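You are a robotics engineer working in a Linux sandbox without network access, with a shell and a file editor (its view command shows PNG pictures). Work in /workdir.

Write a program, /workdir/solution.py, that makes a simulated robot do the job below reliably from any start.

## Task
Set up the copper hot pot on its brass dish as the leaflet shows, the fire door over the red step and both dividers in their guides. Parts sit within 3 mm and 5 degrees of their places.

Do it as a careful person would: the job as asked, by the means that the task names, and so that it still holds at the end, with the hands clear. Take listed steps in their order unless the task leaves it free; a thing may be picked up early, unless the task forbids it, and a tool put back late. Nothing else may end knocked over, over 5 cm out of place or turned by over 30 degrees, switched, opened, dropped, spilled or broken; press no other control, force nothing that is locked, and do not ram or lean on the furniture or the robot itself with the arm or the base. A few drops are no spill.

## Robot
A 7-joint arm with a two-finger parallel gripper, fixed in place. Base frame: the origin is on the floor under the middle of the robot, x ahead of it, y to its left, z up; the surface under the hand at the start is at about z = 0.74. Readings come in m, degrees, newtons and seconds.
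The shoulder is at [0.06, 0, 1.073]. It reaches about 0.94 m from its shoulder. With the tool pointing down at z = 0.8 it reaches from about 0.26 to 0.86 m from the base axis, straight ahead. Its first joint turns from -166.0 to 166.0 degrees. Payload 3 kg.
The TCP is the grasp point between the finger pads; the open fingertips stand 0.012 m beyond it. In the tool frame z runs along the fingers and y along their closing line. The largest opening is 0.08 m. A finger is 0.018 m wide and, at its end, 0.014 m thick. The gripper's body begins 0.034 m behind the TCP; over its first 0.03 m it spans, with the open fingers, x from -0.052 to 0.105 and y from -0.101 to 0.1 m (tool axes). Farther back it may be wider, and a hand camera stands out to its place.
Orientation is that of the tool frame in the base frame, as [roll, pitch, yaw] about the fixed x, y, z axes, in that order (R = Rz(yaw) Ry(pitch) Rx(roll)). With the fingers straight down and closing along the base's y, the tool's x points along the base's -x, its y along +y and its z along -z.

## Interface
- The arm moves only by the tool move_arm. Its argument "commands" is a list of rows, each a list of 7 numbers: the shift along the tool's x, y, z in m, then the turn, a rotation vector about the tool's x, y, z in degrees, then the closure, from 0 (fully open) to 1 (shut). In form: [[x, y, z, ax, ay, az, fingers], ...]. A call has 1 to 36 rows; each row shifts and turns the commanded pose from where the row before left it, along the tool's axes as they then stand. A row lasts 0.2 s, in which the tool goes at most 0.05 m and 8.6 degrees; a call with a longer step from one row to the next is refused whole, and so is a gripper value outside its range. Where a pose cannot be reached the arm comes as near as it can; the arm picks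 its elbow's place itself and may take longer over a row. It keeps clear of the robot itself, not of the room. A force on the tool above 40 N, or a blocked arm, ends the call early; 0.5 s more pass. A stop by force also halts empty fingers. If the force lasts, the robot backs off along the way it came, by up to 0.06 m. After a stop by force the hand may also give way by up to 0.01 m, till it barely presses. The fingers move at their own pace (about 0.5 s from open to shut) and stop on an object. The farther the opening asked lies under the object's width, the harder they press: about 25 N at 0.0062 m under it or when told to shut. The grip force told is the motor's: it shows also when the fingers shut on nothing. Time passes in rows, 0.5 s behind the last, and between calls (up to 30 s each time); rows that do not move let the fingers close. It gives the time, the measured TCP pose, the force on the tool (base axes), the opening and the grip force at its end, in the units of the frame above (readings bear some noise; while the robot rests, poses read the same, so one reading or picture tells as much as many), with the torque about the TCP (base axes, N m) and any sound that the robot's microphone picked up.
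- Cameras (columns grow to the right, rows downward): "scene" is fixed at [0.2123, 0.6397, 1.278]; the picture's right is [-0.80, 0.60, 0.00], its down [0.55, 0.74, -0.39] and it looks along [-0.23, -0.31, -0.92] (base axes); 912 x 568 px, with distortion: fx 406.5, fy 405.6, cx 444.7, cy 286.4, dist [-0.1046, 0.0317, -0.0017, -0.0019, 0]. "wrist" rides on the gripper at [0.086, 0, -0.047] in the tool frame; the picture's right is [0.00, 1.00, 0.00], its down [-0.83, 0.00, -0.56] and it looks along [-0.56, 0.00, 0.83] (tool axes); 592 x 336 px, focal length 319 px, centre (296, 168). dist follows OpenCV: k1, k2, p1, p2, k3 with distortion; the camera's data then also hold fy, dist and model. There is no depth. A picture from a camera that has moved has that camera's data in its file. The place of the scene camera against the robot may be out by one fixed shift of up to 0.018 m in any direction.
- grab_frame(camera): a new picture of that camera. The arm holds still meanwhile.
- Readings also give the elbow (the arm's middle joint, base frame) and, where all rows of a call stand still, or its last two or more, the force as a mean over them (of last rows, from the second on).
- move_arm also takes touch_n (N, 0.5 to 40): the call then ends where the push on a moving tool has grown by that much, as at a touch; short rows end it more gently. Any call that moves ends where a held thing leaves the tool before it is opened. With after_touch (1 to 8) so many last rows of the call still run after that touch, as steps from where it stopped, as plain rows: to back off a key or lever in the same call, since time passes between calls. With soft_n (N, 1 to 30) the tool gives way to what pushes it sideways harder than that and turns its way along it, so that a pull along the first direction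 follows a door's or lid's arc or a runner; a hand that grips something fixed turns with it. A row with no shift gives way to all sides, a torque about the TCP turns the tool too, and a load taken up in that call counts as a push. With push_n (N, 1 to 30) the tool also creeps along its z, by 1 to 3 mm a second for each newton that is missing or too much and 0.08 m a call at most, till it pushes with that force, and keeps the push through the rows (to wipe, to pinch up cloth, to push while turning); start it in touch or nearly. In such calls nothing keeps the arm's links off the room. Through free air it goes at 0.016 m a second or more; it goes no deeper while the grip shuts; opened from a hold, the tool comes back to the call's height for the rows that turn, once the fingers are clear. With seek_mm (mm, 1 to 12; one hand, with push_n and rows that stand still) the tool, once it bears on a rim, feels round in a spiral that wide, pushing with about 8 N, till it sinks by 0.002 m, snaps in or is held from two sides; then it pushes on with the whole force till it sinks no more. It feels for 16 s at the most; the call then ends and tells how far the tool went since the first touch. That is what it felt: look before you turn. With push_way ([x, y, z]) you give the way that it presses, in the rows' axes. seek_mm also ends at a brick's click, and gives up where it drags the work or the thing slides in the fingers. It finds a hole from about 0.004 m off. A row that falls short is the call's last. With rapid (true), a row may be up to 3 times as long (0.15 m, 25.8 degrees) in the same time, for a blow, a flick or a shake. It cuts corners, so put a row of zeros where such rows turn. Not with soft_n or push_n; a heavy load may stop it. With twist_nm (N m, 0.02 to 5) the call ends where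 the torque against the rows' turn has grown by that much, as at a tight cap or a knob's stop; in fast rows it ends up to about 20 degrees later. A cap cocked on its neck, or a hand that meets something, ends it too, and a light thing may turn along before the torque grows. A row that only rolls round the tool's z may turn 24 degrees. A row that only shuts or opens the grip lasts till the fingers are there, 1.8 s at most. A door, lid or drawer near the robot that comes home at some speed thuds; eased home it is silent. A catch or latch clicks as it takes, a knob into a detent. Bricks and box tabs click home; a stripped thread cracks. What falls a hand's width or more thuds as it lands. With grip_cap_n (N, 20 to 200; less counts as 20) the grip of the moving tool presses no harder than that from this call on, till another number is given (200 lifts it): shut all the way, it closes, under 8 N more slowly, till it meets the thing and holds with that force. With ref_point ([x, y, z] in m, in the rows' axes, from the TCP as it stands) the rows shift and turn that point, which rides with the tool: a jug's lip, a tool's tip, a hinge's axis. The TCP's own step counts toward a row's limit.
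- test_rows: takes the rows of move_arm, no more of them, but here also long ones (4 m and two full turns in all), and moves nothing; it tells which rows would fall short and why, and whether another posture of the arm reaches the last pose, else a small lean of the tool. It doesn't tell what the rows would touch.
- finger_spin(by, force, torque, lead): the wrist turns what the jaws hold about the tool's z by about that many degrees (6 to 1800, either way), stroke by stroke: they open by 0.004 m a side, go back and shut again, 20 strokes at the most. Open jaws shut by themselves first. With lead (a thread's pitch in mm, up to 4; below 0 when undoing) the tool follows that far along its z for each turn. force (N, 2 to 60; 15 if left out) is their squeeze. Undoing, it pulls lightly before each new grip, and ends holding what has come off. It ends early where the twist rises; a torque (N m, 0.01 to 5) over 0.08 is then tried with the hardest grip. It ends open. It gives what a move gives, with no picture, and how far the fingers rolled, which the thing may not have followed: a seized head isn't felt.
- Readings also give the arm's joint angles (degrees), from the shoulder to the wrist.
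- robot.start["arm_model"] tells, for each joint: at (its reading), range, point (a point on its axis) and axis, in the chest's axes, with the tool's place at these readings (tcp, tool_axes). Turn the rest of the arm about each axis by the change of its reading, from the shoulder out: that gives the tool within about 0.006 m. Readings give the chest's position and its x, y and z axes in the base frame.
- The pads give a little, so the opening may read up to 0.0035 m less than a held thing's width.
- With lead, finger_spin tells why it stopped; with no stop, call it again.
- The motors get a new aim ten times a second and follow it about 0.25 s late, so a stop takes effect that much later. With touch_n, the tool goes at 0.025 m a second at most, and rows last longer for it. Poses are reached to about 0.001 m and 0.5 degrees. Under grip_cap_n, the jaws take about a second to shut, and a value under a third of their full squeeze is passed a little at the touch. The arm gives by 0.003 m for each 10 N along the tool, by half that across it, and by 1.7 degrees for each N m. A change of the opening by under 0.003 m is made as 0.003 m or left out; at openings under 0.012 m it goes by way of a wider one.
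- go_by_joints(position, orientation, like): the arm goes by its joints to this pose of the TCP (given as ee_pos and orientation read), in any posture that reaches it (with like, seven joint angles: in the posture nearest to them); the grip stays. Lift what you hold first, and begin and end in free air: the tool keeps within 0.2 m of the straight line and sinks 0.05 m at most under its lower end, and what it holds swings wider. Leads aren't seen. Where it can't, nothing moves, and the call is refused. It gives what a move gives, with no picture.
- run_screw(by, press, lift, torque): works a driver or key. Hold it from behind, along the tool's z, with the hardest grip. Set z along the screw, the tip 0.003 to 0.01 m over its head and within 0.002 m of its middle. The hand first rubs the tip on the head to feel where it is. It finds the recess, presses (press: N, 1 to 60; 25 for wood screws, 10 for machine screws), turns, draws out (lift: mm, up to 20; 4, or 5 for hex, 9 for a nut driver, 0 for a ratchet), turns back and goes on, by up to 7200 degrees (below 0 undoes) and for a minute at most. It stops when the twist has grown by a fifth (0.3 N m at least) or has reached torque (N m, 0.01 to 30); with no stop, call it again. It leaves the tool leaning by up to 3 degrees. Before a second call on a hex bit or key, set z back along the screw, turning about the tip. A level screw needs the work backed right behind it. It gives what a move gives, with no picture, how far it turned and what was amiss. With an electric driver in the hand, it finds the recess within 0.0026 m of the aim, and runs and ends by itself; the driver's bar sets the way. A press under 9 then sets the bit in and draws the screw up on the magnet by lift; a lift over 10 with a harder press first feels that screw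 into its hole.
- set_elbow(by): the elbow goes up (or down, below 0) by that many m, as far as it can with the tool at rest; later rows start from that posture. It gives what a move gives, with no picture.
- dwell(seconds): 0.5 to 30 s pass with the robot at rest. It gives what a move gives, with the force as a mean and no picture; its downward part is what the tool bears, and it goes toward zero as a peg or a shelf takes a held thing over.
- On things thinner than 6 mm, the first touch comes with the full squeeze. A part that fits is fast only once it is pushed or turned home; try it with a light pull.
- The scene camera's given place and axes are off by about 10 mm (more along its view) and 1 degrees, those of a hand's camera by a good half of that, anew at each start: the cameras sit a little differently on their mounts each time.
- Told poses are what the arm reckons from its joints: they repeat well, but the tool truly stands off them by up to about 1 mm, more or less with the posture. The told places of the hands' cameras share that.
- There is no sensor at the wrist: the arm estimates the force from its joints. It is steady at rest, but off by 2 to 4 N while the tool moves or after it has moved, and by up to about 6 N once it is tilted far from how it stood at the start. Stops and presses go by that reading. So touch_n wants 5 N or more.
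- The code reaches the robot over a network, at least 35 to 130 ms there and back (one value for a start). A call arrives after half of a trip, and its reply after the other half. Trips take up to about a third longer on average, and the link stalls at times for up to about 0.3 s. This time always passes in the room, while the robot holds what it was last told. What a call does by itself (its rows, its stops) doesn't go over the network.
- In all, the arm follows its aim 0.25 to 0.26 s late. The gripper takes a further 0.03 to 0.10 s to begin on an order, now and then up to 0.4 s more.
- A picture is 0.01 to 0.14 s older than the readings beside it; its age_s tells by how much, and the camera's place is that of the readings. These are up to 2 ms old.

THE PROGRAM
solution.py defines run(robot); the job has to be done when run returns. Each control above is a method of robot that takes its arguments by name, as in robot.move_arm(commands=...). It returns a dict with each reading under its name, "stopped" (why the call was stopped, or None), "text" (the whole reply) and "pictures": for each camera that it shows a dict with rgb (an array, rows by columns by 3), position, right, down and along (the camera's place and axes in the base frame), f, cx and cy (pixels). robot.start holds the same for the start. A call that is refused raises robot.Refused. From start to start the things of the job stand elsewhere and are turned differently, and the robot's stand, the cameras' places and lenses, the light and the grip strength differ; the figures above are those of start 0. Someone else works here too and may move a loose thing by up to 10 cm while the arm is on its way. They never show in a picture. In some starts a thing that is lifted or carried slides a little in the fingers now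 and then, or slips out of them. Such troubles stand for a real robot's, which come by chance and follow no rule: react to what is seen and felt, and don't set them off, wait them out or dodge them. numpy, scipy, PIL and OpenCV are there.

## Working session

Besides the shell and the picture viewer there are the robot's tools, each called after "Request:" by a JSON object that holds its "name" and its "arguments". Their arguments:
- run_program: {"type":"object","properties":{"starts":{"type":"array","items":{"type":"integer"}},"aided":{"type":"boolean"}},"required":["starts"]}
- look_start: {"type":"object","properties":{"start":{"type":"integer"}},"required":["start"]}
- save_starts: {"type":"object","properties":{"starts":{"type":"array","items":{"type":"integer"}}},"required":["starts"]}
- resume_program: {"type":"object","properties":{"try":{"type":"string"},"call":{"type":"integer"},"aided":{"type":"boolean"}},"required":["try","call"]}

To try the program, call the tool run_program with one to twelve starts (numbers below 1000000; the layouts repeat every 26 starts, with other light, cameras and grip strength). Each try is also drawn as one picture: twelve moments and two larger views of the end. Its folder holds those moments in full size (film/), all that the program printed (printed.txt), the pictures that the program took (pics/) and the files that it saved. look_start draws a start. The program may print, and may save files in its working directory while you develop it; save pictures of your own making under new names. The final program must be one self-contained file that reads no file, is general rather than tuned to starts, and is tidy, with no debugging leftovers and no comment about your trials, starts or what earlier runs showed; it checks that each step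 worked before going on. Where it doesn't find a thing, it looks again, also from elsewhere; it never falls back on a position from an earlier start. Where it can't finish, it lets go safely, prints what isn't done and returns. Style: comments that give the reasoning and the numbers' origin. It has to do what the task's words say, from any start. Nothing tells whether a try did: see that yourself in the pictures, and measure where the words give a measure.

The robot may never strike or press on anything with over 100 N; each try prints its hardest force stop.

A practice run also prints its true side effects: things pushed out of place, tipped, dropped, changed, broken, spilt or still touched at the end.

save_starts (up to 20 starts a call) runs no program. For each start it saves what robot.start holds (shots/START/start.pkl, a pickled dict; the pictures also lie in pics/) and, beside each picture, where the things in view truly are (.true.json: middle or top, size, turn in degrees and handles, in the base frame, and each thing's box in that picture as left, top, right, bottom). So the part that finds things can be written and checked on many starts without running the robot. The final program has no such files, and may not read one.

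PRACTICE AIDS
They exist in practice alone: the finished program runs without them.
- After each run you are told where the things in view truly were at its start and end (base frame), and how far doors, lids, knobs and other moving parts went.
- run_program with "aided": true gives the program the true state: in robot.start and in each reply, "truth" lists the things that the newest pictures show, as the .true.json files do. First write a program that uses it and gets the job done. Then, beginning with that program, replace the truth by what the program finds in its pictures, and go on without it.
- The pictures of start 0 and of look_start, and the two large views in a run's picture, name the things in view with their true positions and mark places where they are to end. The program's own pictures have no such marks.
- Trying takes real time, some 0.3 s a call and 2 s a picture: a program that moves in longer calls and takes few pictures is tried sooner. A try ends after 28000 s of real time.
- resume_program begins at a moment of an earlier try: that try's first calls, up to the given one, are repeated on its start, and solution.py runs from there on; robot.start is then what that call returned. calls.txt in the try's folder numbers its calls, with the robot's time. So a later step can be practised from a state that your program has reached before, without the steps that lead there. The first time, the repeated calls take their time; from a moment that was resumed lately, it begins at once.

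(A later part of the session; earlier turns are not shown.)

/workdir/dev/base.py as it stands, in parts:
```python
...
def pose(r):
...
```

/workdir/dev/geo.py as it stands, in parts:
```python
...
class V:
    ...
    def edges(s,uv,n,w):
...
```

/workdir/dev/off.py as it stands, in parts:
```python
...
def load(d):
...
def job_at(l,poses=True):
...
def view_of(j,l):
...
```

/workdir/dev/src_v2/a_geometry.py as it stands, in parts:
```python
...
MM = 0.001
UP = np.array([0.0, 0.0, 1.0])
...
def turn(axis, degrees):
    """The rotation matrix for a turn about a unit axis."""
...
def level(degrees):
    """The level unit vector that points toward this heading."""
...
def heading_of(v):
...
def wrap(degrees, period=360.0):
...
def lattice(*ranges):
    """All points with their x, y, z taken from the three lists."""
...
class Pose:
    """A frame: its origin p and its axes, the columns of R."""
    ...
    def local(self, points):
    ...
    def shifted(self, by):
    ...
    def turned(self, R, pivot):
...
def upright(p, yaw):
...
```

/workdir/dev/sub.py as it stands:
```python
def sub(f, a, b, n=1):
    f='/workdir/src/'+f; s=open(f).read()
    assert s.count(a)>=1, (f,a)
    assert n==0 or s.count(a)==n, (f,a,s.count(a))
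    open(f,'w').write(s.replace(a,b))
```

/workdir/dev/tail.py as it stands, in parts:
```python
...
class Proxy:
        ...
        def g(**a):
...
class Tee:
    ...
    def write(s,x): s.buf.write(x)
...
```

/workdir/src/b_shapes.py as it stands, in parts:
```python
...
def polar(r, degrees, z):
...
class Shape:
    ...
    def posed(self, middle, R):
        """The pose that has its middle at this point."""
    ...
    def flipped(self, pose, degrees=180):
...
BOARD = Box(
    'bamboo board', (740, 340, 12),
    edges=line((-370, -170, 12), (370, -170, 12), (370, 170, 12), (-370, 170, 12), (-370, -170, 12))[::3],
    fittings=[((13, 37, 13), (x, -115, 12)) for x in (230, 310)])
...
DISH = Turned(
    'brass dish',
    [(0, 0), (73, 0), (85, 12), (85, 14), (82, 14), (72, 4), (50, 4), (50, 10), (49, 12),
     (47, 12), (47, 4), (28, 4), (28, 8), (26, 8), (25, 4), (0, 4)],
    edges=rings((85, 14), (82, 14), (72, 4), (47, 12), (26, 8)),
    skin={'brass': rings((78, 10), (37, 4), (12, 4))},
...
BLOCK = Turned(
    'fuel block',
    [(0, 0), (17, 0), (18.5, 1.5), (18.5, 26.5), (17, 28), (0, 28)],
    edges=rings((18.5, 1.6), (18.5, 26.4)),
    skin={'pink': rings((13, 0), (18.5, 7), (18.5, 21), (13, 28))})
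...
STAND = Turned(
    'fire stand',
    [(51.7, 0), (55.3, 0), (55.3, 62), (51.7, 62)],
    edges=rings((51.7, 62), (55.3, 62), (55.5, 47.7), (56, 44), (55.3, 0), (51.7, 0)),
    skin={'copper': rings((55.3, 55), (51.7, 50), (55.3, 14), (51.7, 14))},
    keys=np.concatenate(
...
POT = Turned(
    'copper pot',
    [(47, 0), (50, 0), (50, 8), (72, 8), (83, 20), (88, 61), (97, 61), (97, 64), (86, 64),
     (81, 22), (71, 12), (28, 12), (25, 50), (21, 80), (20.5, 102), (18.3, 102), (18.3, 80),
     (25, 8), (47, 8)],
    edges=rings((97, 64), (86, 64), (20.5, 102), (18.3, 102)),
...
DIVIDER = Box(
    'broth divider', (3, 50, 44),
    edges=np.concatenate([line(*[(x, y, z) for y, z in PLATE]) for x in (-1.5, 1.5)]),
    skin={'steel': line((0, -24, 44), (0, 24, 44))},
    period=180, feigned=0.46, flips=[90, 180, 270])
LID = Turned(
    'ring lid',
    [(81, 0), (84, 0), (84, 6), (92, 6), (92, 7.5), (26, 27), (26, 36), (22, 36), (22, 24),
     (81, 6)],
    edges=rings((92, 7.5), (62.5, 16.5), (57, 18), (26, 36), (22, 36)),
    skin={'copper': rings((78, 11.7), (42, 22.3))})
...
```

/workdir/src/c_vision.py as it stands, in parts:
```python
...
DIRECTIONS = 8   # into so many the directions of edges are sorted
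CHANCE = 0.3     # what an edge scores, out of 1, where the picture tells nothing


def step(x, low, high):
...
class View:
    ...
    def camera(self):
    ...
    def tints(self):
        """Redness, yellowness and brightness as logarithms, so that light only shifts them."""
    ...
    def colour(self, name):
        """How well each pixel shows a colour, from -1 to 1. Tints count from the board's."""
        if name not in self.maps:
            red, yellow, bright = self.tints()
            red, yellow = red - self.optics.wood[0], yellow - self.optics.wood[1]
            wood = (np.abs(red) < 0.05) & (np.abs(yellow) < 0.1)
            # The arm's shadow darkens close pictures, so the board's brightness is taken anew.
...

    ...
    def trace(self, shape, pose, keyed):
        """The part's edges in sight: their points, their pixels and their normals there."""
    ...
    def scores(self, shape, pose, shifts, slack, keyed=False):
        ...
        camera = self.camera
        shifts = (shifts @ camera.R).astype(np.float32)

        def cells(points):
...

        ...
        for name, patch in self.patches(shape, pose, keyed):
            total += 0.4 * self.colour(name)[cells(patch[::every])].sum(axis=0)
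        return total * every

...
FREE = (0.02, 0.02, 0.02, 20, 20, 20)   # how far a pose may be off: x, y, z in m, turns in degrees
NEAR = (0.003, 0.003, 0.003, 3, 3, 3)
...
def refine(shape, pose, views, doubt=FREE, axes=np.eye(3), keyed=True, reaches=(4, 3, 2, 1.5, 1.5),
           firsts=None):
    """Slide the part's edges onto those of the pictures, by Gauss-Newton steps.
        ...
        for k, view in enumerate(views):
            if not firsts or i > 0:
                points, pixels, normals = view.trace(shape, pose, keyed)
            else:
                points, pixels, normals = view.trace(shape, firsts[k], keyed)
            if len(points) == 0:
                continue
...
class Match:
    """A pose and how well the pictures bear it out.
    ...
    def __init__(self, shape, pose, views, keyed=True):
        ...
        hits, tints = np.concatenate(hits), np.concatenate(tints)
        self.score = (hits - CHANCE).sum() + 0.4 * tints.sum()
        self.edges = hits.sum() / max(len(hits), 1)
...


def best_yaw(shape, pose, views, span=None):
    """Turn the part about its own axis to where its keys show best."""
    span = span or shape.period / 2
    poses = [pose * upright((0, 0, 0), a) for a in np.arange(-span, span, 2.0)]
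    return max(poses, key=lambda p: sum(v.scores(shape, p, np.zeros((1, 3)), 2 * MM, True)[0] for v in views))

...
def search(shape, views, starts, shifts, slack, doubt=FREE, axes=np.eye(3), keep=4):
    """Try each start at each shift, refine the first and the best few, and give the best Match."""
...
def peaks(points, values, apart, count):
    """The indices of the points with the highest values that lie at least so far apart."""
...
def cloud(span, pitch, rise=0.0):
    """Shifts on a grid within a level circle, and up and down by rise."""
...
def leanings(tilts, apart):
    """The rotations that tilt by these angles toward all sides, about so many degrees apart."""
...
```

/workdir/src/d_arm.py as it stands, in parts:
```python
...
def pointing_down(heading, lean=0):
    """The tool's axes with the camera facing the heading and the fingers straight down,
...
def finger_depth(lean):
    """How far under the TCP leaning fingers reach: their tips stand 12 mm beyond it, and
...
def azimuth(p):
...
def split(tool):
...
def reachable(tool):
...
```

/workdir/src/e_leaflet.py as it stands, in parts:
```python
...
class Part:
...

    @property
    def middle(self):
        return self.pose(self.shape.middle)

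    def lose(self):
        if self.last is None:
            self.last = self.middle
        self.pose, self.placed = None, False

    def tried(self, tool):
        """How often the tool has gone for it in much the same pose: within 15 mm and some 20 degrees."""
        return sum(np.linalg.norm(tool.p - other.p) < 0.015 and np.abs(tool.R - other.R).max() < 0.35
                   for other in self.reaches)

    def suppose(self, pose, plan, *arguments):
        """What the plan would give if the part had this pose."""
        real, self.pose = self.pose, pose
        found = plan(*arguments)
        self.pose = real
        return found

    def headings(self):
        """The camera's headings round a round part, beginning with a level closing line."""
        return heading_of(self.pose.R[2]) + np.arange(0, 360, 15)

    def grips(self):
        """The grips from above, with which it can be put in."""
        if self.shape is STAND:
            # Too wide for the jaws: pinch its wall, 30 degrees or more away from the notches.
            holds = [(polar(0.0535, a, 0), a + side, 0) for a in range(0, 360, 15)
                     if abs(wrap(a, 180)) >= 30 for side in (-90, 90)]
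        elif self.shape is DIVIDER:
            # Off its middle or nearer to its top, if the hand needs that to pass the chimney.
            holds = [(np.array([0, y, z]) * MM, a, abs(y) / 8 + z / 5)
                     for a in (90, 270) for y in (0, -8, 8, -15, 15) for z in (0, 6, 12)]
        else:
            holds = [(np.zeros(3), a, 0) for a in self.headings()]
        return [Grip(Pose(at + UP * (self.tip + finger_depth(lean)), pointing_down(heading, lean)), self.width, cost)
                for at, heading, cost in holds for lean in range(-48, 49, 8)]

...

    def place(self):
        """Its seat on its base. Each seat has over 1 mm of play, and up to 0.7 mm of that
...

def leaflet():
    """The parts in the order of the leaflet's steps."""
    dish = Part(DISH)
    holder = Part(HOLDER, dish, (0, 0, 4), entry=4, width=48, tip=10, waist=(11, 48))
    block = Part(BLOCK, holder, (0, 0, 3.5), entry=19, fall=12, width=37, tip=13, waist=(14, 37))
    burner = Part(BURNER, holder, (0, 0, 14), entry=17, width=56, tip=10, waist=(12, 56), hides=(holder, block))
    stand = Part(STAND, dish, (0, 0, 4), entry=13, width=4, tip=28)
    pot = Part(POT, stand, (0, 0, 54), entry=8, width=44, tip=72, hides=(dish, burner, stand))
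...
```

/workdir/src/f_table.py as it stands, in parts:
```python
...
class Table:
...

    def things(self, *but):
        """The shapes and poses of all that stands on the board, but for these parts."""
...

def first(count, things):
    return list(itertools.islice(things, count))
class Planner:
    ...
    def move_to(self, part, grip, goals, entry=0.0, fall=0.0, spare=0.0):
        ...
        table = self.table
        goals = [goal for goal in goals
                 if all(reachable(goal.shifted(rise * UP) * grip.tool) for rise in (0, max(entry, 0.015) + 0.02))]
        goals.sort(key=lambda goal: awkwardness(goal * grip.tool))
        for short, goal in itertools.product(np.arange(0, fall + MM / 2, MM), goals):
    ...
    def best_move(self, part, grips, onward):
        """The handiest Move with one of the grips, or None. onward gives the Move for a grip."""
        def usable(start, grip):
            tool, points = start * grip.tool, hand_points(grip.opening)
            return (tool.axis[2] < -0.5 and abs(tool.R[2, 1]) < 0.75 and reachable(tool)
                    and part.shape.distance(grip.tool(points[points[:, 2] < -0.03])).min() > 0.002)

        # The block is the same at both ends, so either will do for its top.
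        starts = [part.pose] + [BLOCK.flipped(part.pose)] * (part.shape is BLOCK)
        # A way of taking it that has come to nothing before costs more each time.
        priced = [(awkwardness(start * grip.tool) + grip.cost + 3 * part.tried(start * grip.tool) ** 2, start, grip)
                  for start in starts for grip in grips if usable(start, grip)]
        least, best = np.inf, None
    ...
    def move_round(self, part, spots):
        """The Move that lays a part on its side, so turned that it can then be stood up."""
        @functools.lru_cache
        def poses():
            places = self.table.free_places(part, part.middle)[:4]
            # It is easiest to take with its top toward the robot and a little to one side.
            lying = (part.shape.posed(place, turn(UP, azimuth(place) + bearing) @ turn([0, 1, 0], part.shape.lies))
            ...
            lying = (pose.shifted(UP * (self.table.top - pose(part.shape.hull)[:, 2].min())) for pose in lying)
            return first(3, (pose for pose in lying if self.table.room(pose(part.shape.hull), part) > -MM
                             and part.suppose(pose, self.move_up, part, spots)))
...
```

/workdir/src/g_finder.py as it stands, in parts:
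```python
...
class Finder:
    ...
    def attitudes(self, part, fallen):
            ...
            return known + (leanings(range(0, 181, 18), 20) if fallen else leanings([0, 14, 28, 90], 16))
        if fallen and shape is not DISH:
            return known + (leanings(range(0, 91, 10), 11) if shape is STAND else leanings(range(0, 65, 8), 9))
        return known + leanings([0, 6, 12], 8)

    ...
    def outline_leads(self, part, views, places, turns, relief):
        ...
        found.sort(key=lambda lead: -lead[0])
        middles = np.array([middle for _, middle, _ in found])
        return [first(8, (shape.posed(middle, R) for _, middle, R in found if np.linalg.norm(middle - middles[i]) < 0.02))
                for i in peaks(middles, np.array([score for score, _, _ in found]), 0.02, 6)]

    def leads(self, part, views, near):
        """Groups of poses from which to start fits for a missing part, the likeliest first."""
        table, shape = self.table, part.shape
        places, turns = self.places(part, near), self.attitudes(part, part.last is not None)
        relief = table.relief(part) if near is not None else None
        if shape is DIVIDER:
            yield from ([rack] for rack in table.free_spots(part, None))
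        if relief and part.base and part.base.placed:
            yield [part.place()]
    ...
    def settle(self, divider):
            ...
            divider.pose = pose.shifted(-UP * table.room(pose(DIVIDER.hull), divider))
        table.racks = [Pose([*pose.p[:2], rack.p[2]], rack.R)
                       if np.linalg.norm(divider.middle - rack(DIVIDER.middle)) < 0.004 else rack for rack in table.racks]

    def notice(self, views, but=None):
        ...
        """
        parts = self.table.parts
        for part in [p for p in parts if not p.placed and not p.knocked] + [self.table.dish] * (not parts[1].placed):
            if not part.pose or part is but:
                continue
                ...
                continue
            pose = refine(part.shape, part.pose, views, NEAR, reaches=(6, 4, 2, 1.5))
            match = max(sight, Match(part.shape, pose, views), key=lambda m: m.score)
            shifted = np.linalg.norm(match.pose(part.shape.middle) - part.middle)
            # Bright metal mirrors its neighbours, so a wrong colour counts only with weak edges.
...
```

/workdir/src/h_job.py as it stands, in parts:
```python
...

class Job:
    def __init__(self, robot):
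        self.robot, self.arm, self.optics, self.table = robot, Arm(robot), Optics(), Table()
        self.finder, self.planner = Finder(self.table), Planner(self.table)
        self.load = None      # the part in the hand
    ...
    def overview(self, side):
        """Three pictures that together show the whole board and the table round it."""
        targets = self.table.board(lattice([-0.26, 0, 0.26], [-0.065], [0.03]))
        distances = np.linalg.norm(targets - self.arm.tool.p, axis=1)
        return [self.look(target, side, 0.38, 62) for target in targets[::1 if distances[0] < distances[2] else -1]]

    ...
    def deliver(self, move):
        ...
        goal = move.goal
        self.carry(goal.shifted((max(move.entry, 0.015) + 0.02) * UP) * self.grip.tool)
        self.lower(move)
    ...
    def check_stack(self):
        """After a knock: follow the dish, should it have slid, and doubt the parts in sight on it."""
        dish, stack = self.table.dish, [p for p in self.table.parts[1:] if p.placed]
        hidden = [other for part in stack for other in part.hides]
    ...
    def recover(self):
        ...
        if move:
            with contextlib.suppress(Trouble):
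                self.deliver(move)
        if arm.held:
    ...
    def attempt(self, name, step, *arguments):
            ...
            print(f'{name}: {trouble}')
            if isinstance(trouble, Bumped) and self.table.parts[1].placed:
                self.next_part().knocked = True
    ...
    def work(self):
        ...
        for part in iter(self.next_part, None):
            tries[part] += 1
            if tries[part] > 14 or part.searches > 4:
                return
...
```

View /tmp/a.png

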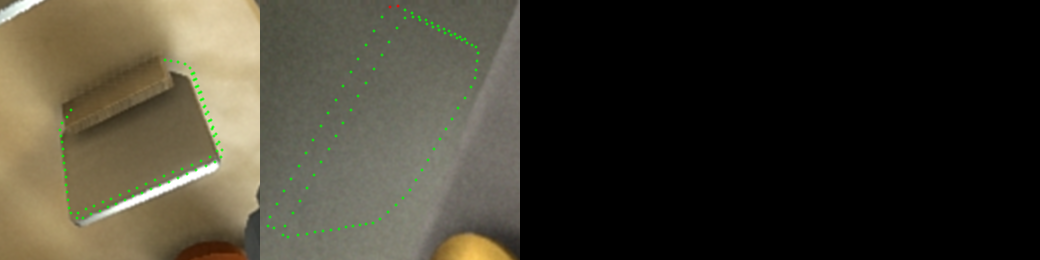

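```bash
cd /workdir; cat > dev/o9.py <<'EOF'
exec(open('/workdir/dev/off.py').read())
for d in sorted(glob.glob('/workdir/runs/02[68]_start*')+glob.glob('/workdir/runs/027_start20[58]'))[int(sys.argv[1])::2]:
    L=load(d); i=10
    while i<len(L):
        n={'locate':2,'seek':2,'approach':1,'overview':3,'check_stack':2}[L[i]['name']]; g=list(range(i,i+n)); i+=n
        if g[-1]>=len(L) or L[g[0]]['name']=='check_stack': continue
        j=job_at(L[g[-1]]); vs=[view_of(j,L[k]) for k in g]
        for k,p in enumerate(j.parts):
            if p.pose and not p.placed and (p.name!=L[g[0]]['part'] or k==7 and not j.parts[6].placed):
                j.finder.aim(vs,p); s=Match(p.shape,p.pose,vs)
                if s.count>=60 and s.seen>=.3:
                    m=max(s,Match(p.shape,refine(p.shape,p.pose,vs,NEAR,reaches=(6,4,2,1.5)),vs),key=lambda m:m.score)
                    if m.edges<(.6 if m.colour<.4 else .36):
                        nxt=[l['parts'][k][1] for l in L[i:] if l['name']=='approach' and l['part']==p.name and l['parts'][k][1] is not None]
                        dist=1000*np.linalg.norm(Pose(*nxt[0])(p.shape.middle)-p.middle) if nxt else -1
                        m2=max(m,search(p.shape,vs,[p.pose],cloud(.006,.002,.004),.002,NEAR),key=lambda m:m.score)
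                        print(d[-4:],g[0],L[g[0]]['name'][:4],p.name[-6:],'n%d s%.2f e%.2f c%.2f | e%.2f c%.2f | %.0f'%(s.count,s.seen,m.edges,m.colour,m2.edges,m2.colour,dist),flush=True)
EOF
(python3 dev/o9.py 0 > /tmp/o1 2>&1 & python3 dev/o9.py 1 > /tmp/o2 2>&1; wait); cat /tmp/o1 /tmp/o2 | sort -t'|' -k3 -n
```

```text
t208 48 loca e pipe n267 s1.00 e0.28 c0.75 | e0.78 c0.78 | -1
1009 55 loca ivider n143 s0.88 e0.57 c0.06 | e0.69 c1.00 | 0
1006 16 appr  stand n127 s0.31 e0.34 c0.44 | e0.63 c0.61 | 2
1008 62 loca ivider n128 s0.78 e0.43 c0.30 | e0.80 c1.00 | 2
1008 68 appr ivider n77 s0.99 e0.49 c0.00 | e0.76 c1.00 | 2
t205 17 loca r ring n126 s0.33 e0.28 c0.66 | e0.47 c0.70 | 2
1008 12 appr  block n72 s0.95 e0.15 c0.85 | e0.80 c0.96 | 3
1008 22 appr r ring n115 s0.61 e0.16 c0.83 | e0.49 c0.76 | 3
1008 27 appr r ring n65 s0.37 e0.24 c0.99 | e0.59 c0.78 | 3
1009 57 appr ivider n77 s0.99 e0.46 c0.20 | e0.72 c1.00 | 4
1003 39 loca ivider n131 s0.77 e0.42 c0.34 | e0.70 c1.00 | 5
1008 30 loca r ring n291 s0.80 e0.34 c0.69 | e0.54 c0.67 | 5
1008 32 appr r ring n155 s0.82 e0.14 c0.68 | e0.58 c0.66 | 5
1009 67 loca ivider n133 s0.85 e0.41 c0.31 | e0.46 c0.26 | 10
1008 57 appr ivider n77 s0.99 e0.26 c0.06 | e0.74 c1.00 | 83
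1009 60 loca ivider n167 s0.90 e0.14 c0.50 | e0.18 c0.50 | 127
```

```bash
cd /workdir; python3 - <<'EOF'
import glob,re,collections,numpy as np
D=collections.defaultdict(list);Z=collections.defaultdict(list)
for d in sorted(glob.glob('/workdir/runs/02[0678]_start*')):
    T=open(d+'/full.txt').read().split('\n')
    for i,l in enumerate(T):
        if l.startswith('   off place'):
            name=T[i-1][12:25].strip(); v=[float(x) for x in re.findall(r'-?\d+\.\d*',l.split('rel dish')[1])]
            z=[float(x) for x in re.findall(r'-?\d+\.\d*',l.split(']')[0])][2]
            if 'divider' in name: v[1]=abs(v[1])-54
            D[name].append(round(float(np.hypot(v[0],v[1])),1)); Z[name].append(z)
for k,v in D.items(): print('%-14s'%k,'median %.1f'%np.median(v),sorted(v)[-7:],' z %.1f..%.1f'%(min(Z[k]),max(Z[k])))
EOF
sed -n '/== fire stand/,/== flue/p' runs/028_start1010/full.txt | grep -v "feel take" | cut -c1-130 | grep -v divider | head -40
```

```text
fuel holder    median 0.5 [0.7, 0.7, 0.8, 0.8, 0.9, 1.0, 1.1]  z 0.1..1.6
fuel block     median 1.1 [1.7, 1.8, 1.8, 1.9, 2.1, 2.2, 2.3]  z 0.3..1.3
burner ring    median 0.5 [0.6, 0.7, 0.7, 0.7, 0.8, 0.9, 1.5]  z -0.9..0.5
fire stand     median 0.8 [1.0, 1.0, 1.1, 1.2, 1.2, 1.4, 1.4]  z 0.2..2.0
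copper pot     median 0.8 [1.0, 1.1, 1.2, 1.2, 1.3, 1.3, 1.7]  z -0.5..0.2
broth divider  median 1.1 [2.2, 2.3, 2.4, 2.5, 2.6, 3.8, 4.2]  z -0.8..0.5
ring lid       median 0.9 [1.3, 1.4, 1.7, 1.7, 1.8, 2.3, 2.8]  z -0.3..0.5
flue pipe      median 0.6 [0.7, 0.7, 0.9, 1.0, 1.0, 1.0, 1.0]  z -0.4..0.9
damper cap     median 0.9 [1.0, 1.1, 1.2, 1.3, 1.4, 1.5, 2.1]  z -0.4..0.7
== fire stand  call 102 pic 34 t=230
   locate   fire stand    at [234.  473.2 779.2] tilt 9.5 yaw 147.5/None e0.72 c0.87 s1.00
   move fire stand from tilt 9 to seat tilt 0: width 4 part lean 0 world lean 9/0 room 25.7 short 0, call 106
   width 4.2
   feel lower: short 3.8 lean 0 bearing 161 [-1.7, -0.9, -0.9]
== fire stand  call 121 pic 37 t=284
   locate   fire stand    at [622.6 322.9 787.3] tilt 0.2 yaw -42.5/None e0.65 c0.91 s1.00
   off place [-0.  -1.1  0.6] tilt 0.2 rel dish [-0.1 -1.   4.6]
== copper pot  call 125 pic 39 t=293
   locate   copper pot    at [448.  526.  801.8] tilt 0.1 yaw -40.2/None e0.79 c0.81 s1.00
   move copper pot from tilt 0 to seat tilt 0: width 44 part lean 0 world lean 0/0 room 67.6 short 0, call 129
   width 45.2
   feel lower: short 2.6 lean 0 bearing 49 [-0.7, -1.1, -1.7]
== copper pot  call 140 pic 42 t=335
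   locate   copper pot    at [622.3 323.  861. ] tilt 0.0 yaw -42.7/None e0.81 c0.83 s1.00
   off place [-0.3 -0.9 -0.3] tilt 0.0 rel dish [-0.3 -1.3 58.3]
   width 2.3
   feel lower: short 2.5 lean 0 bearing 19 [-0.3, -0.7, 2.5]
   off place [ 0.3  0.  -0.5] tilt 0.1 rel dish [  1.9 -54.5  69.8]
   width 3.1
   feel lower: short 2.6 lean 0 bearing 16 [-3.0, -0.2, -0.5]
   off place [ 0.5  0.4 -0.4] tilt 0.3 rel dish [-1.4 53.9 69.9]
== ring lid  call 184 pic 54 t=443
   locate   ring lid      at [831.4 148.1 769.6] tilt 0.2 e0.89 c1.00 s1.00
   move ring lid from tilt 0 to seat tilt 0: width 52 part lean 0 world lean 0/0 room 27.9 short 0, call 188
   width 52.8
   feel lower: short 3.5 lean 0 bearing 14 [-1.7, -1.6, -2.4]
== ring lid  call 200 pic 57 t=485
   locate   ring lid      at [620.5 323.8 886.2] tilt 0.1 e0.85 c0.98 s1.00
   off place [-2.  -1.3  0.1] tilt 0.1 rel dish [ -2.1  -1.9 116.5]
== flue pipe  call 204 pic 59 t=493
```

```bash
cd /workdir; python3 - <<'EOF'
exec(open('/workdir/dev/sub.py').read())
sub('g_finder.py','''            pose = refine(part.shape, part.pose, views, NEAR, reaches=(6, 4, 2, 1.5))
            match = max(sight, Match(part.shape, pose, views), key=lambda m: m.score)
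''','''            # What was seen from afar only may be 5 mm off.
            match = search(part.shape, views, [part.pose], cloud(0.006, 0.002, 0.004), 0.002, NEAR)
            match = max(sight, match, key=lambda m: m.score)
''')
s=open('/workdir/src/e_leaflet.py').read()
a=s.index('    def place(self):'); b=s.index('def leaflet():')
s=s[:a]+'''    @property
    def dish(self):
        return self.base.dish if self.base else self

    def place(self, pull=0.7 * MM):
        """Its seat on its base. Each seat has over 1 mm of play, and so much of that may go
        toward the dish's axis, so that errors do not add up along the stack."""
        base, dish = self.base.pose, self.dish.pose
        back = (dish.p - base.p) * [1, 1, 0]
        back = back * min(1, pull / (np.linalg.norm(back) + 1e-9))
        yaw = dish.yaw + wrap(base.yaw - dish.yaw, 180) * bool(self.base.shape.period)
        return upright(base.p + back, yaw) * self.seat

    def goals(self):
        """The poses in which it counts as seated."""
        place = self.place()
        return [place * upright((0, 0, 0), a) for a in range(0, 360, self.shape.period or 15)]

    def turn_from(self, pose):
        return abs(wrap(self.pose.yaw - pose.yaw, self.shape.period)) if self.shape.period else 0

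    def seated(self):
        """Whether it is within the task's 3 mm and 5 degrees of its seat, less a degree for the measuring."""
        if not self.base:
            return True
        place = self.place(0)
        off = np.linalg.norm(place.local(self.middle) - self.shape.middle)
        if off > 0.003 or self.pose.tilt > 4 or self.turn_from(place) > 4:
            return False
        if self.knocked or self.shape not in (STAND, POT, LID):
            return True
        # The errors of these three add up, so they are worth another try to get them truer to the dish.
        off = np.linalg.norm((self.pose.p - self.dish.pose.p)[:2])
        return max(off / MM, self.turn_from(self.dish.pose)) < 1.4 + 0.8 * self.seatings


'''+s[b:]
open('/workdir/src/e_leaflet.py','w').write(s)
sub('e_leaflet.py','HOLDER, dish, (0, 0, 4)','HOLDER, dish, (0, 0, 5)')
sub('e_leaflet.py','STAND, dish, (0, 0, 4)','STAND, dish, (0, 0, 5)')
sub('e_leaflet.py','BLOCK, holder, (0, 0, 3.5)','BLOCK, holder, (0, 0, 4)')
sub('e_leaflet.py','''        else:
            holds = [(np.zeros(3), a, 0) for a in self.headings()]
''','''        else:
            # In the holder, only the block's top is free.
            rises = (0, 0.007) if self.shape is BLOCK else (0,)
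            holds = [(z * UP, a, z / 0.002) for a in self.headings() for z in rises]
''')
EOF
grep -h "calib " runs/02[678]_start*/full.txt | sed 's/.*yaw//' | tr '\n' ' '; cat src/*.py | awk 'length>110' | wc -l;  cat src/*.py | awk 'length>120' | wc -l; python3 -m pyflakes --version; python3 -m pycodestyle --version
```

```text
 0.6/None  -44.8/None  -44.3/None  -45.0/None  0.0/None  0.6/None  0.7/0.0  -45.1/-45.0  -44.6/-45.0  0.1/0.0  -44.7/None  -44.5/None  -44.5/None  -44.5/None  0.6/None  -44.9/None  -44.8/None  -0.1/None 30
4
python3.13: No module named pyflakes
python3.13: No module named pycodestyle
```

```bash
cd /workdir; for d in runs/0*_start*; do f=$d/full.txt; [ -f $f ] || f=$d/printed.txt; [ -f $f ] && grep -A2 "held thing left" $f | grep -E "slipped|recover" | sed 's/: it slipped.*//; s/.*foot/ foot/; s/, call.*//' | tr '\n' ' ' | sed "s|^|$(basename $d): |;s|$|\n|"; done | grep -v '^$' | cut -c1-220; ls -d runs/0*_start* | wc -l
```

```text
013_start46: fuel holder 
017_start150: fuel holder 
019_start161: fuel block fire stand 
019_start165: broth divider 
019_start166: fire stand broth divider damper cap 
026_start1005: fuel holder  foot 42 up, 175 from dish damper cap  foot 97 up, 159 from dish 
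027_start206: broth divider  foot 29 up, 348 from dish 
027_start207: fuel holder  foot 40 up, 0 from dish 
028_start1008: ring lid  foot 54 up, 253 from dish 
028_start1009: burner ring  foot 47 up, 89 from dish 
028_start1010: fuel block  foot 40 up, 228 from dish 
028_start1014: fuel holder  foot 40 up, 70 from dish flue pipe  foot 106 up, 164 from dish flue pipe  foot 56 up, 274 from dish flue pipe  foot 52 up, 265 from dish 
78
```

```bash
cd /workdir; cat > dev/lint.py <<'EOF'
import ast,re,glob,collections
src=''.join(open(f).read() for f in sorted(glob.glob('/workdir/src/[0a-z]_*.py')))
t=ast.parse(src); defs=set(); uses=collections.Counter()
for n in ast.walk(t):
    if isinstance(n,(ast.FunctionDef,ast.ClassDef)): defs.add(n.name)
    elif isinstance(n,ast.Name): (defs.add(n.id) if isinstance(n.ctx,ast.Store) else uses.update([n.id]))
    elif isinstance(n,ast.Attribute): (defs.add(n.attr) if isinstance(n.ctx,ast.Store) else uses.update([n.attr]))
    elif isinstance(n,ast.arg): defs.add(n.arg)
print('unused',[d for d in defs if not uses[d] and not d.startswith('_')])
for f in sorted(glob.glob('/workdir/src/*.py')):
    for i,l in enumerate(open(f)):
        if len(l)>111: print(f[-12:],i+1,l.rstrip())
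EOF
python3 dev/lint.py; grep -n "axes\|span=None\|best_yaw(" src/[c-h]*.py | cut -c1-150
```

```text
unused []
/c_vision.py 123                 layers.append(np.where(self.open, cv2.GaussianBlur(sure, (0, 0), 0.3 + slack / 3) - CHANCE, 0))
/c_vision.py 160             return self.cells(q[..., :2] * (self.f / np.maximum(q[..., 2:], 0.01)) + self.centre.astype(np.float32))
e_leaflet.py 79         return [Grip(Pose(at + UP * (self.tip + finger_depth(lean)), pointing_down(heading, lean)), self.width, cost)
e_leaflet.py 88             across = [Grip(Pose(polar(0.053, a, 0.031), np.column_stack([s * level(a + 90), -s * UP, -level(a)])), 0.062)
e_leaflet.py 89                       for a in range(0, 360, 15) if abs(wrap(a, 180)) >= 30 and abs(wrap(a + 90)) > 40 for s in (-1, 1)]
e_leaflet.py 148     burner = Part(BURNER, holder, (0, 0, 14), entry=17, width=56, tip=10, waist=(12, 56), hides=(holder, block))
c/f_table.py 77         places = self.board(places[(np.abs(places[:, :2]) < BOARD.half[:2] - min(part.shape.span, 0.05)).all(axis=1)])
c/f_table.py 82             gaps = np.minimum(gaps, np.linalg.norm((places - middle)[:, :2], axis=1) - radius - part.shape.span)
c/f_table.py 164                  if all(reachable(goal.shifted(rise * UP) * grip.tool) for rise in (0, max(entry, 0.015) + 0.02))]
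c/f_table.py 186                 move = self.resting(part, grip, R, ([(spot.p, a) for a in range(0, 360, 30)] for spot in spots))
c/f_table.py 197         return self.resting(part, grip, R, ([(pose(part.shape.middle), heading_of(pose.axis) - heading_of(R[:, 2]))]
c/f_table.py 224         priced = [(awkwardness(start * grip.tool) + grip.cost + 3 * part.tried(start * grip.tool) ** 2, start, grip)
c/f_table.py 248         return self.best_move(part, part.grips(), lambda grip: self.move_to(part, grip, goals, part.entry, part.fall))
c/f_table.py 252         return self.best_move(part, part.grips() + part.rescue_grips(), lambda grip: self.standing(part, grip, spots))
c/f_table.py 260             lying = (part.shape.posed(place, turn(UP, azimuth(place) + bearing) @ turn([0, 1, 0], part.shape.lies))
c/f_table.py 262             lying = (pose.shifted(UP * (self.table.top - pose(part.shape.hull)[:, 2].min())) for pose in lying)
c/f_table.py 265         return self.best_move(part, part.rescue_grips() + part.grips(), lambda grip: self.lying(part, grip, poses()))
c/f_table.py 278         others = [p for p in self.table.parts if p.pose and not p.placed and p is not part and p.shape is not DIVIDER]
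c/f_table.py 285         return self.move_up(other, first(2, (spot for spot in spots if other.suppose(spot, self.own_move, part))))
/g_finder.py 31             return known + (leanings(range(0, 91, 10), 11) if shape is STAND else leanings(range(0, 65, 8), 9))
/g_finder.py 53             match.believable &= self.possible(part, match.pose) and self.covered(part, match.pose, views) < match.score / 3
/g_finder.py 81         places = self.table.board(lattice(np.arange(-0.5, 0.5, 0.006), np.arange(-0.24, 0.24, 0.006), [0.009]))
/g_finder.py 105         return [first(8, (shape.posed(middle, R) for _, middle, R in found if np.linalg.norm(middle - middles[i]) < 0.02))
/g_finder.py 164             free = any(table.room(points + shift, *self.lesser(part)) > -MM for shift in cloud(0.004, 0.002, 0.006))
/g_finder.py 166                 and all(np.linalg.norm(twin.middle - pose(shape.middle)) > 0.015 for twin in table.twins(part)))
/g_finder.py 176                        if np.linalg.norm(divider.middle - rack(DIVIDER.middle)) < 0.004 else rack for rack in table.racks]
/g_finder.py 184         for part in [p for p in parts if not p.placed and not p.knocked] + [self.table.dish] * (not parts[1].placed):
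src/h_job.py 98         return [self.look(target, side, 0.38, 62) for target in targets[::1 if distances[0] < distances[2] else -1]]
src/h_job.py 300         move = arm.held and self.planner.standing(self.load, self.grip, table.free_spots(self.load, arm.tool.p))
src/h_job.py 327         """The first part that is not in its place; but after a knock the stack is gone through from the top."""
src/c_vision.py:31:        axes = np.column_stack([picture[k] for k in ('right', 'down', 'along')])
src/c_vision.py:32:        self.told = Pose(picture['position'], Rotation.from_matrix(axes).as_matrix())
src/c_vision.py:203:def refine(shape, pose, views, doubt=FREE, axes=np.eye(3), keyed=True, reaches=(4, 3, 2, 1.5, 1.5),
src/c_vision.py:207:    doubt holds the pose near its start, along the given axes. With firsts, the poses that
src/c_vision.py:234:            rows = np.hstack([push @ axes, np.cross(world - pivot, push) @ axes,
src/c_vision.py:240:        pose = pose.turned(Rotation.from_rotvec(axes @ change[3:6]).as_matrix(), pivot)
src/c_vision.py:241:        pose = pose.shifted(axes @ change[:3])
src/c_vision.py:276:def best_yaw(shape, pose, views, span=None):
src/c_vision.py:288:def search(shape, views, starts, shifts, slack, doubt=FREE, axes=np.eye(3), keep=4):
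src/c_vision.py:294:    fine = lattice(*[np.arange(-4, 5) * 0.8 * MM if d > MM else [0] for d in doubt[:3]]) @ axes.T
src/c_vision.py:297:        poses.append(refine(shape, pose, views, doubt, axes, keyed=False))
src/c_vision.py:299:        poses.append(refine(shape, pose, views, doubt, axes, keyed=False, reaches=(2, 2, 1.5, 1.5)))
src/d_arm.py:20:    """The tool's axes with the camera facing the heading and the fingers straight down,
src/e_leaflet.py:103:        axes = [pointing_down(a, lean) for a in self.headings() for lean in range(-160, 161, 8)]
src/e_leaflet.py:105:                for R in axes for back in (0, 0.004, 0.008)]
src/g_finder.py:48:            matches = [Match(shape, refine(shape, best_yaw(shape, m.pose, views), views), views)
src/h_job.py:72:                    table.dish.pose = upright(match.pose.p, best_yaw(DISH, match.pose, [view]).yaw)
src/h_job.py:85:        firsts = [best_yaw(DISH, pose, [view]) for pose, view in zip(firsts, views)]
```

```bash
cd /workdir; python3 - <<'EOF'
exec(open('/workdir/dev/sub.py').read())
V,E,T,F,J='c_vision.py','e_leaflet.py','f_table.py','g_finder.py','h_job.py'
sub(V,'''def refine(shape, pose, views, doubt=FREE, axes=np.eye(3), keyed=True, reaches=(4, 3, 2, 1.5, 1.5),
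           firsts=None):''','''def refine(shape, pose, views, doubt=FREE, keyed=True, reaches=(4, 3, 2, 1.5, 1.5), firsts=None):''')
sub(V,'''    doubt holds the pose near its start, along the given axes. With firsts, the poses that
    fit each view by itself, the camera's slip on its mount is solved for as well.
''','''    doubt holds the pose near its start, and reaches tell how many pixels away each step looks
    for edges. With firsts, the poses that fit each view by itself, the camera's slip on its
    mount is solved for as well; the data sheet gives 10 mm and 1 degree for that.
''')
sub(V,'''            if not firsts or i > 0:
                points, pixels, normals = view.trace(shape, pose, keyed)
            else:
                points, pixels, normals = view.trace(shape, firsts[k], keyed)
''','''            points, pixels, normals = view.trace(shape, firsts[k] if firsts and i == 0 else pose, keyed)
''')
sub(V,'''            rows = np.hstack([push @ axes, np.cross(world - pivot, push) @ axes,
                              -pull, -np.cross(q, pull)])[:, :unknowns]''','''            rows = np.hstack([push, np.cross(world - pivot, push), -pull, -np.cross(q, pull)])[:, :unknowns]''')
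sub(V,'''        pose = pose.turned(Rotation.from_rotvec(axes @ change[3:6]).as_matrix(), pivot)
        pose = pose.shifted(axes @ change[:3])
''','''        pose = pose.turned(Rotation.from_rotvec(change[3:6]).as_matrix(), pivot).shifted(change[:3])
''')
sub(V,'def best_yaw(shape, pose, views, span=None):','def best_yaw(shape, pose, views):')
sub(V,'''    span = span or shape.period / 2
    poses = [pose * upright((0, 0, 0), a) for a in np.arange(-span, span, 2.0)]
''','''    poses = [pose * upright((0, 0, 0), a) for a in np.arange(-shape.period / 2, shape.period / 2, 2.0)]
''')
sub(V,'doubt=FREE, axes=np.eye(3), keep=4','doubt=FREE, keep=4')
sub(V,"for d in doubt[:3]]) @ axes.T","for d in doubt[:3]])")
sub(V,"views, doubt, axes, keyed=False","views, doubt, keyed=False",2)
sub(V,'''                layers.append(np.where(self.open, cv2.GaussianBlur(sure, (0, 0), 0.3 + slack / 3) - CHANCE, 0))
''','''                sure = cv2.GaussianBlur(sure, (0, 0), 0.3 + slack / 3)
                layers.append(np.where(self.open, sure - CHANCE, 0))
''')
sub(V,'''        shifts = (shifts @ camera.R).astype(np.float32)
''','''        shifts, centre = (shifts @ camera.R).astype(np.float32), self.centre.astype(np.float32)
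''')
sub(V,"0.01)) + self.centre.astype(np.float32))","0.01)) + centre)")
sub(V,'''        """How well each pixel shows a colour, from -1 to 1. Tints count from the board's."""''','''        """How well each pixel shows a colour, from -1 to 1.

        Tints count from the board's, which takes out the light's cast. The bounds lie between
        the tints that the parts' materials have in this camera's pictures.
        """''')
sub(V,'''            total += 0.4 * self.colour''','''            total += TINT * self.colour''')
sub(V,'''.sum() + 0.4 * tints.sum()''','''.sum() + TINT * tints.sum()''')
sub(V,'''CHANCE = 0.3     # what an edge scores, out of 1, where the picture tells nothing
''','''CHANCE = 0.3     # what an edge scores, out of 1, where the picture tells nothing
TINT = 0.4       # the weight of a point's colour against a point's edge: metal mirrors its neighbours
''')
sub(E,'''        return [Grip(Pose(at + UP * (self.tip + finger_depth(lean)), pointing_down(heading, lean)), self.width, cost)
                for at, heading, cost in holds for lean in range(-48, 49, 8)]''','''        return [Grip(Pose(at + UP * (self.tip + finger_depth(lean)), pointing_down(heading, lean)),
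                     self.width, cost)
                for at, heading, cost in holds for lean in range(-48, 49, 8)]''')
sub(E,'''            across = [Grip(Pose(polar(0.053, a, 0.031), np.column_stack([s * level(a + 90), -s * UP, -level(a)])), 0.062)
                      for a in range(0, 360, 15) if abs(wrap(a, 180)) >= 30 and abs(wrap(a + 90)) > 40 for s in (-1, 1)]
            return by_foot + across''','''            across = [Pose(polar(0.053, a, 0.031), np.column_stack([s * level(a + 90), -s * UP, -level(a)]))
                      for a in range(0, 360, 15) if abs(wrap(a, 180)) >= 30 and abs(wrap(a + 90)) > 40
                      for s in (-1, 1)]
            return by_foot + [Grip(tool, STAND.height) for tool in across]''')
sub(E,'''width=56, tip=10, waist=(12, 56), hides=(holder, block))''','''width=56, tip=10, waist=(12, 56),
                  hides=(holder, block))''')
sub(T,'''        places = self.board(places[(np.abs(places[:, :2]) < BOARD.half[:2] - min(part.shape.span, 0.05)).all(axis=1)])
''','''        span = part.shape.span
        places = self.board(places[(np.abs(places[:, :2]) < BOARD.half[:2] - min(span, 0.05)).all(axis=1)])
''')
sub(T,"- radius - part.shape.span)","- radius - span)")
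sub(T,'''        goals = [goal for goal in goals
                 if all(reachable(goal.shifted(rise * UP) * grip.tool) for rise in (0, max(entry, 0.015) + 0.02))]
''','''        goals = [goal for goal in goals
                 if reachable(goal * grip.tool) and reachable(hovering(goal, entry) * grip.tool)]
''')
sub(T,'''def first(count, things):''','''def hovering(goal, entry):
    """Where a carry ends and the lowering begins: 20 mm over the first touch, and over the racks."""
    return goal.shifted((max(entry, 0.015) + 0.02) * UP)


def first(count, things):''')
sub(J,"self.carry(goal.shifted((max(move.entry, 0.015) + 0.02) * UP) * self.grip.tool)","self.carry(hovering(goal, move.entry) * self.grip.tool)")
sub(T,'''                move = self.resting(part, grip, R, ([(spot.p, a) for a in range(0, 360, 30)] for spot in spots))
''','''                choices = ([(spot.p, yaw) for yaw in range(0, 360, 30)] for spot in spots)
                move = self.resting(part, grip, R, choices)
''')
sub(T,'''        return self.resting(part, grip, R, ([(pose(part.shape.middle), heading_of(pose.axis) - heading_of(R[:, 2]))]
                                            for pose in poses))''','''        choices = ([(pose(part.shape.middle), heading_of(pose.axis) - heading_of(R[:, 2]))] for pose in poses)
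        return self.resting(part, grip, R, choices)''')
sub(T,'''        # The block is the same at both ends, so either will do for its top.
        starts = [part.pose] + [BLOCK.flipped(part.pose)] * (part.shape is BLOCK)
        # A way of taking it that has come to nothing before costs more each time.
        priced = [(awkwardness(start * grip.tool) + grip.cost + 3 * part.tried(start * grip.tool) ** 2, start, grip)
                  for start in starts for grip in grips if usable(start, grip)]''','''        def price(start, grip):
            # A way of taking it that has come to nothing before costs more each time.
            return awkwardness(start * grip.tool) + grip.cost + 3 * part.tried(start * grip.tool) ** 2

        # The block is the same at both ends, so either will do for its top.
        starts = [part.pose] + [BLOCK.flipped(part.pose)] * (part.shape is BLOCK)
        priced = [(price(start, grip), start, grip) for start in starts for grip in grips if usable(start, grip)]''')
sub(T,'''        def usable(start, grip):
''','''        def usable(start, grip):
            # The fingers point down by 30 degrees or more, and the gripper's body clears the part.
''')
sub(T,"priced = [(price(start, grip), start, grip) for start in starts for grip in grips if usable(start, grip)]","priced = [(price(*way), *way) for way in itertools.product(starts, grips) if usable(*way)]")
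sub(T,'''        return self.best_move(part, part.grips(), lambda grip: self.move_to(part, grip, goals, part.entry, part.fall))''','''        return self.best_move(part, part.grips(),
                              lambda grip: self.move_to(part, grip, goals, part.entry, part.fall))''')
sub(T,'''        return self.best_move(part, part.grips() + part.rescue_grips(), lambda grip: self.standing(part, grip, spots))''','''        return self.best_move(part, part.grips() + part.rescue_grips(),
                              lambda grip: self.standing(part, grip, spots))''')
sub(T,'''        @functools.lru_cache
        def poses():
            places = self.table.free_places(part, part.middle)[:4]
''','''        table, shape = self.table, part.shape

        @functools.lru_cache
        def poses():
            places = table.free_places(part, part.middle)[:4]
''')
sub(T,"lying = (part.shape.posed(place, turn(UP, azimuth(place) + bearing) @ turn([0, 1, 0], part.shape.lies))","lying = (shape.posed(place, turn(UP, azimuth(place) + bearing) @ turn([0, 1, 0], shape.lies))")
sub(T,"(self.table.top - pose(part.shape.hull)[:, 2].min())) for pose in lying)","(table.top - pose(shape.hull)[:, 2].min())) for pose in lying)")
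sub(T,"if self.table.room(pose(part.shape.hull), part) > -MM","if table.room(pose(shape.hull), part) > -MM")
sub(T,'''        return self.best_move(part, part.rescue_grips() + part.grips(), lambda grip: self.lying(part, grip, poses()))''','''
        return self.best_move(part, part.rescue_grips() + part.grips(),
                              lambda grip: self.lying(part, grip, poses()))''')
sub(T,'''        others = [p for p in self.table.parts if p.pose and not p.placed and p is not part and p.shape is not DIVIDER]''','''        others = [p for p in self.table.parts
                  if p.pose and not p.placed and p is not part and p.shape is not DIVIDER]''')
sub(T,'''        return self.move_up(other, first(2, (spot for spot in spots if other.suppose(spot, self.own_move, part))))''','''        spots = first(2, (spot for spot in spots if other.suppose(spot, self.own_move, part)))
        return self.move_up(other, spots)''')
sub(F,'''        if fallen and shape is not DISH:
            return known + (leanings(range(0, 91, 10), 11) if shape is STAND else leanings(range(0, 65, 8), 9))
''','''        if fallen and shape is STAND:
            return known + leanings(range(0, 91, 10), 11)
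        if fallen and shape is not DISH:
            return known + leanings(range(0, 65, 8), 9)
''')
sub(F,'''            match.believable &= self.possible(part, match.pose) and self.covered(part, match.pose, views) < match.score / 3''','''            match.believable &= (self.possible(part, match.pose)
                                 and self.covered(part, match.pose, views) < match.score / 3)''')
sub(F,'''        places = self.table.board(lattice(np.arange(-0.5, 0.5, 0.006), np.arange(-0.24, 0.24, 0.006), [0.009]))''','''        across, along = np.arange(-0.5, 0.5, 0.006), np.arange(-0.24, 0.24, 0.006)
        places = self.table.board(lattice(across, along, [0.009]))''')
sub(F,'''        middles = np.array([middle for _, middle, _ in found])
        return [first(8, (shape.posed(middle, R) for _, middle, R in found if np.linalg.norm(middle - middles[i]) < 0.02))
                for i in peaks(middles, np.array([score for score, _, _ in found]), 0.02, 6)]''','''        scores, middles, turns = (np.array(column) for column in zip(*found))
        groups = [np.flatnonzero(np.linalg.norm(middles - middles[i], axis=1) < 0.02)
                  for i in peaks(middles, scores, 0.02, 6)]
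        return [[shape.posed(middles[k], turns[k]) for k in group[:8]] for group in groups]''')
sub(F,'''            free = any(table.room(points + shift, *self.lesser(part)) > -MM for shift in cloud(0.004, 0.002, 0.006))
        return (free and table.room(points, part) < 0.008
                and all(np.linalg.norm(twin.middle - pose(shape.middle)) > 0.015 for twin in table.twins(part)))''','''            free = any(table.room(points + shift, *self.lesser(part)) > -MM
                       for shift in cloud(0.004, 0.002, 0.006))
        taken = any(np.linalg.norm(twin.middle - pose(shape.middle)) < 0.015 for twin in table.twins(part))
        return free and not taken and table.room(points, part) < 0.008''')
sub(F,'''        table.racks = [Pose([*pose.p[:2], rack.p[2]], rack.R)
                       if np.linalg.norm(divider.middle - rack(DIVIDER.middle)) < 0.004 else rack for rack in table.racks]''','''        for i, rack in enumerate(table.racks):
            if np.linalg.norm(divider.middle - rack(DIVIDER.middle)) < 0.004:
                table.racks[i] = Pose([*pose.p[:2], rack.p[2]], rack.R)''')
sub(F,'''        parts = self.table.parts
        for part in [p for p in parts if not p.placed and not p.knocked] + [self.table.dish] * (not parts[1].placed):
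''','''        loose = [p for p in self.table.parts if not p.placed and not p.knocked]
        for part in loose + [self.table.dish] * (not self.table.stack):
''')
sub(T,'''    def things(self, *but):''','''    @property
    def stack(self):
        """The parts that are in place on the dish."""
        return [part for part in self.parts if part.placed and part.base]

    def things(self, *but):''')
sub(J,"dish, stack = self.table.dish, [p for p in self.table.parts[1:] if p.placed]","dish, stack = self.table.dish, self.table.stack")
sub(J,"and self.table.parts[1].placed:","and self.table.stack:")
sub(J,'''        targets = self.table.board(lattice([-0.26, 0, 0.26], [-0.065], [0.03]))
        distances = np.linalg.norm(targets - self.arm.tool.p, axis=1)
        return [self.look(target, side, 0.38, 62) for target in targets[::1 if distances[0] < distances[2] else -1]]''','''        board = self.table.board
        end = np.copysign(0.26, board.local(self.arm.tool.p)[0])   # the nearer end comes first
        return [self.look(board([x, -0.065, 0.03]), side, 0.38, 62) for x in (end, 0, -end)]''')
sub(J,'''        move = arm.held and self.planner.standing(self.load, self.grip, table.free_spots(self.load, arm.tool.p))
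        if move:
            with contextlib.suppress(Trouble):
                self.deliver(move)
        if arm.held:
            # With no better place for it, lower it where it is till it rests on something.
            with contextlib.suppress(Trouble):
''','''        mishaps = Trouble, self.robot.Refused
        if arm.held:
            move = self.planner.standing(self.load, self.grip, table.free_spots(self.load, arm.tool.p))
            with contextlib.suppress(*mishaps):
                if move:
                    self.deliver(move)
        if arm.held:
            # With no better place for it, lower it where it is till it rests on something.
            with contextlib.suppress(*mishaps):
''')
sub(J,'''        with contextlib.suppress(Trouble):
            arm.back_off()''','''        with contextlib.suppress(*mishaps):
            arm.back_off()''')
sub(J,'''"""The first part that is not in its place; but after a knock the stack is gone through from the top."""''','''"""The first part that is not in place; but after a knock the stack is gone through from the top."""''')
sub(J,'''class Job:
''','''class Job:
    """Looks, plans and moves by turns, till each part is seen to sit in its place."""

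''')
sub(J,'''            tries[part] += 1
''','''            # A part takes two tries as a rule, one to move it and one to check it, and up to five more
            # for each fall. Four searches have looked for it from all sides.
            tries[part] += 1
''')
sub(J,'''            if tries[part] > 14 or''','''            if tries[part] > 20 or''')
EOF
python3 dev/lint.py; sed -i "s/^DROP=.*/DROP={'fuel holder':.15,'fuel block':.15,'burner ring':.2,'fire stand':.35,'copper pot':.3,'broth divider':.25,'ring lid':.45,'flue pipe':.45,'damper cap':.55}/" dev/drops.py; (timeout 500 python3 dev/o6.py 0 > /tmp/o1 2>&1 &  timeout 500 python3 dev/o7.py 1 > /tmp/o2 2>&1; wait); cat /tmp/o1 | tr '\n' '|'; tail -12 /tmp/o2 | cut -c1-140; dev/build.sh drops
```

```text
unused []
 0  lid 25°/0/20 2s| 2 lder 0°/0/1 2s| 4 3s| 6  lid 24°/0/28 2s| 8  lid 40°/0/7 5s|10 [fuel block regrip] 13s|12 3s|14 3s|16 lder 1°/0/3 2s|18  lid 32°/0/27 4s|20 4s|22 2s|24  lid 26°/0/26 pipe 0°/0/5 4s|019_start161 (48, 49) fire stand -> (array([ 0.6, -0.1, -0.3]), 'tilt 42/-1') worth 171  42s
018_start159 (78, 79) flue pipe -> (array([356.3,   4.9, 136.6]), 'tilt 126/-1') worth 15  40s
018_start159 (86, 87) flue pipe -> None worth 3  36s
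017_start150 (13, 14) fuel holder -> (array([ 0. , -0.8,  0.1]), 'tilt 52/-1') worth 33  2s
020_start201 (52, 53) flue pipe -> (array([-0.2, -0.8, -9.9]), 'tilt 0/0') worth 22  36s
020_start203 (38, 39) fuel block -> (array([-0.4, -0.1, -0.7]), 'tilt 27/154') worth 76  2s
020_start203 (108, 109) damper cap -> (array([ 0.8,  0.2, -0.4]), 'tilt 33/34') worth 61  3s
2070 solution.py
```

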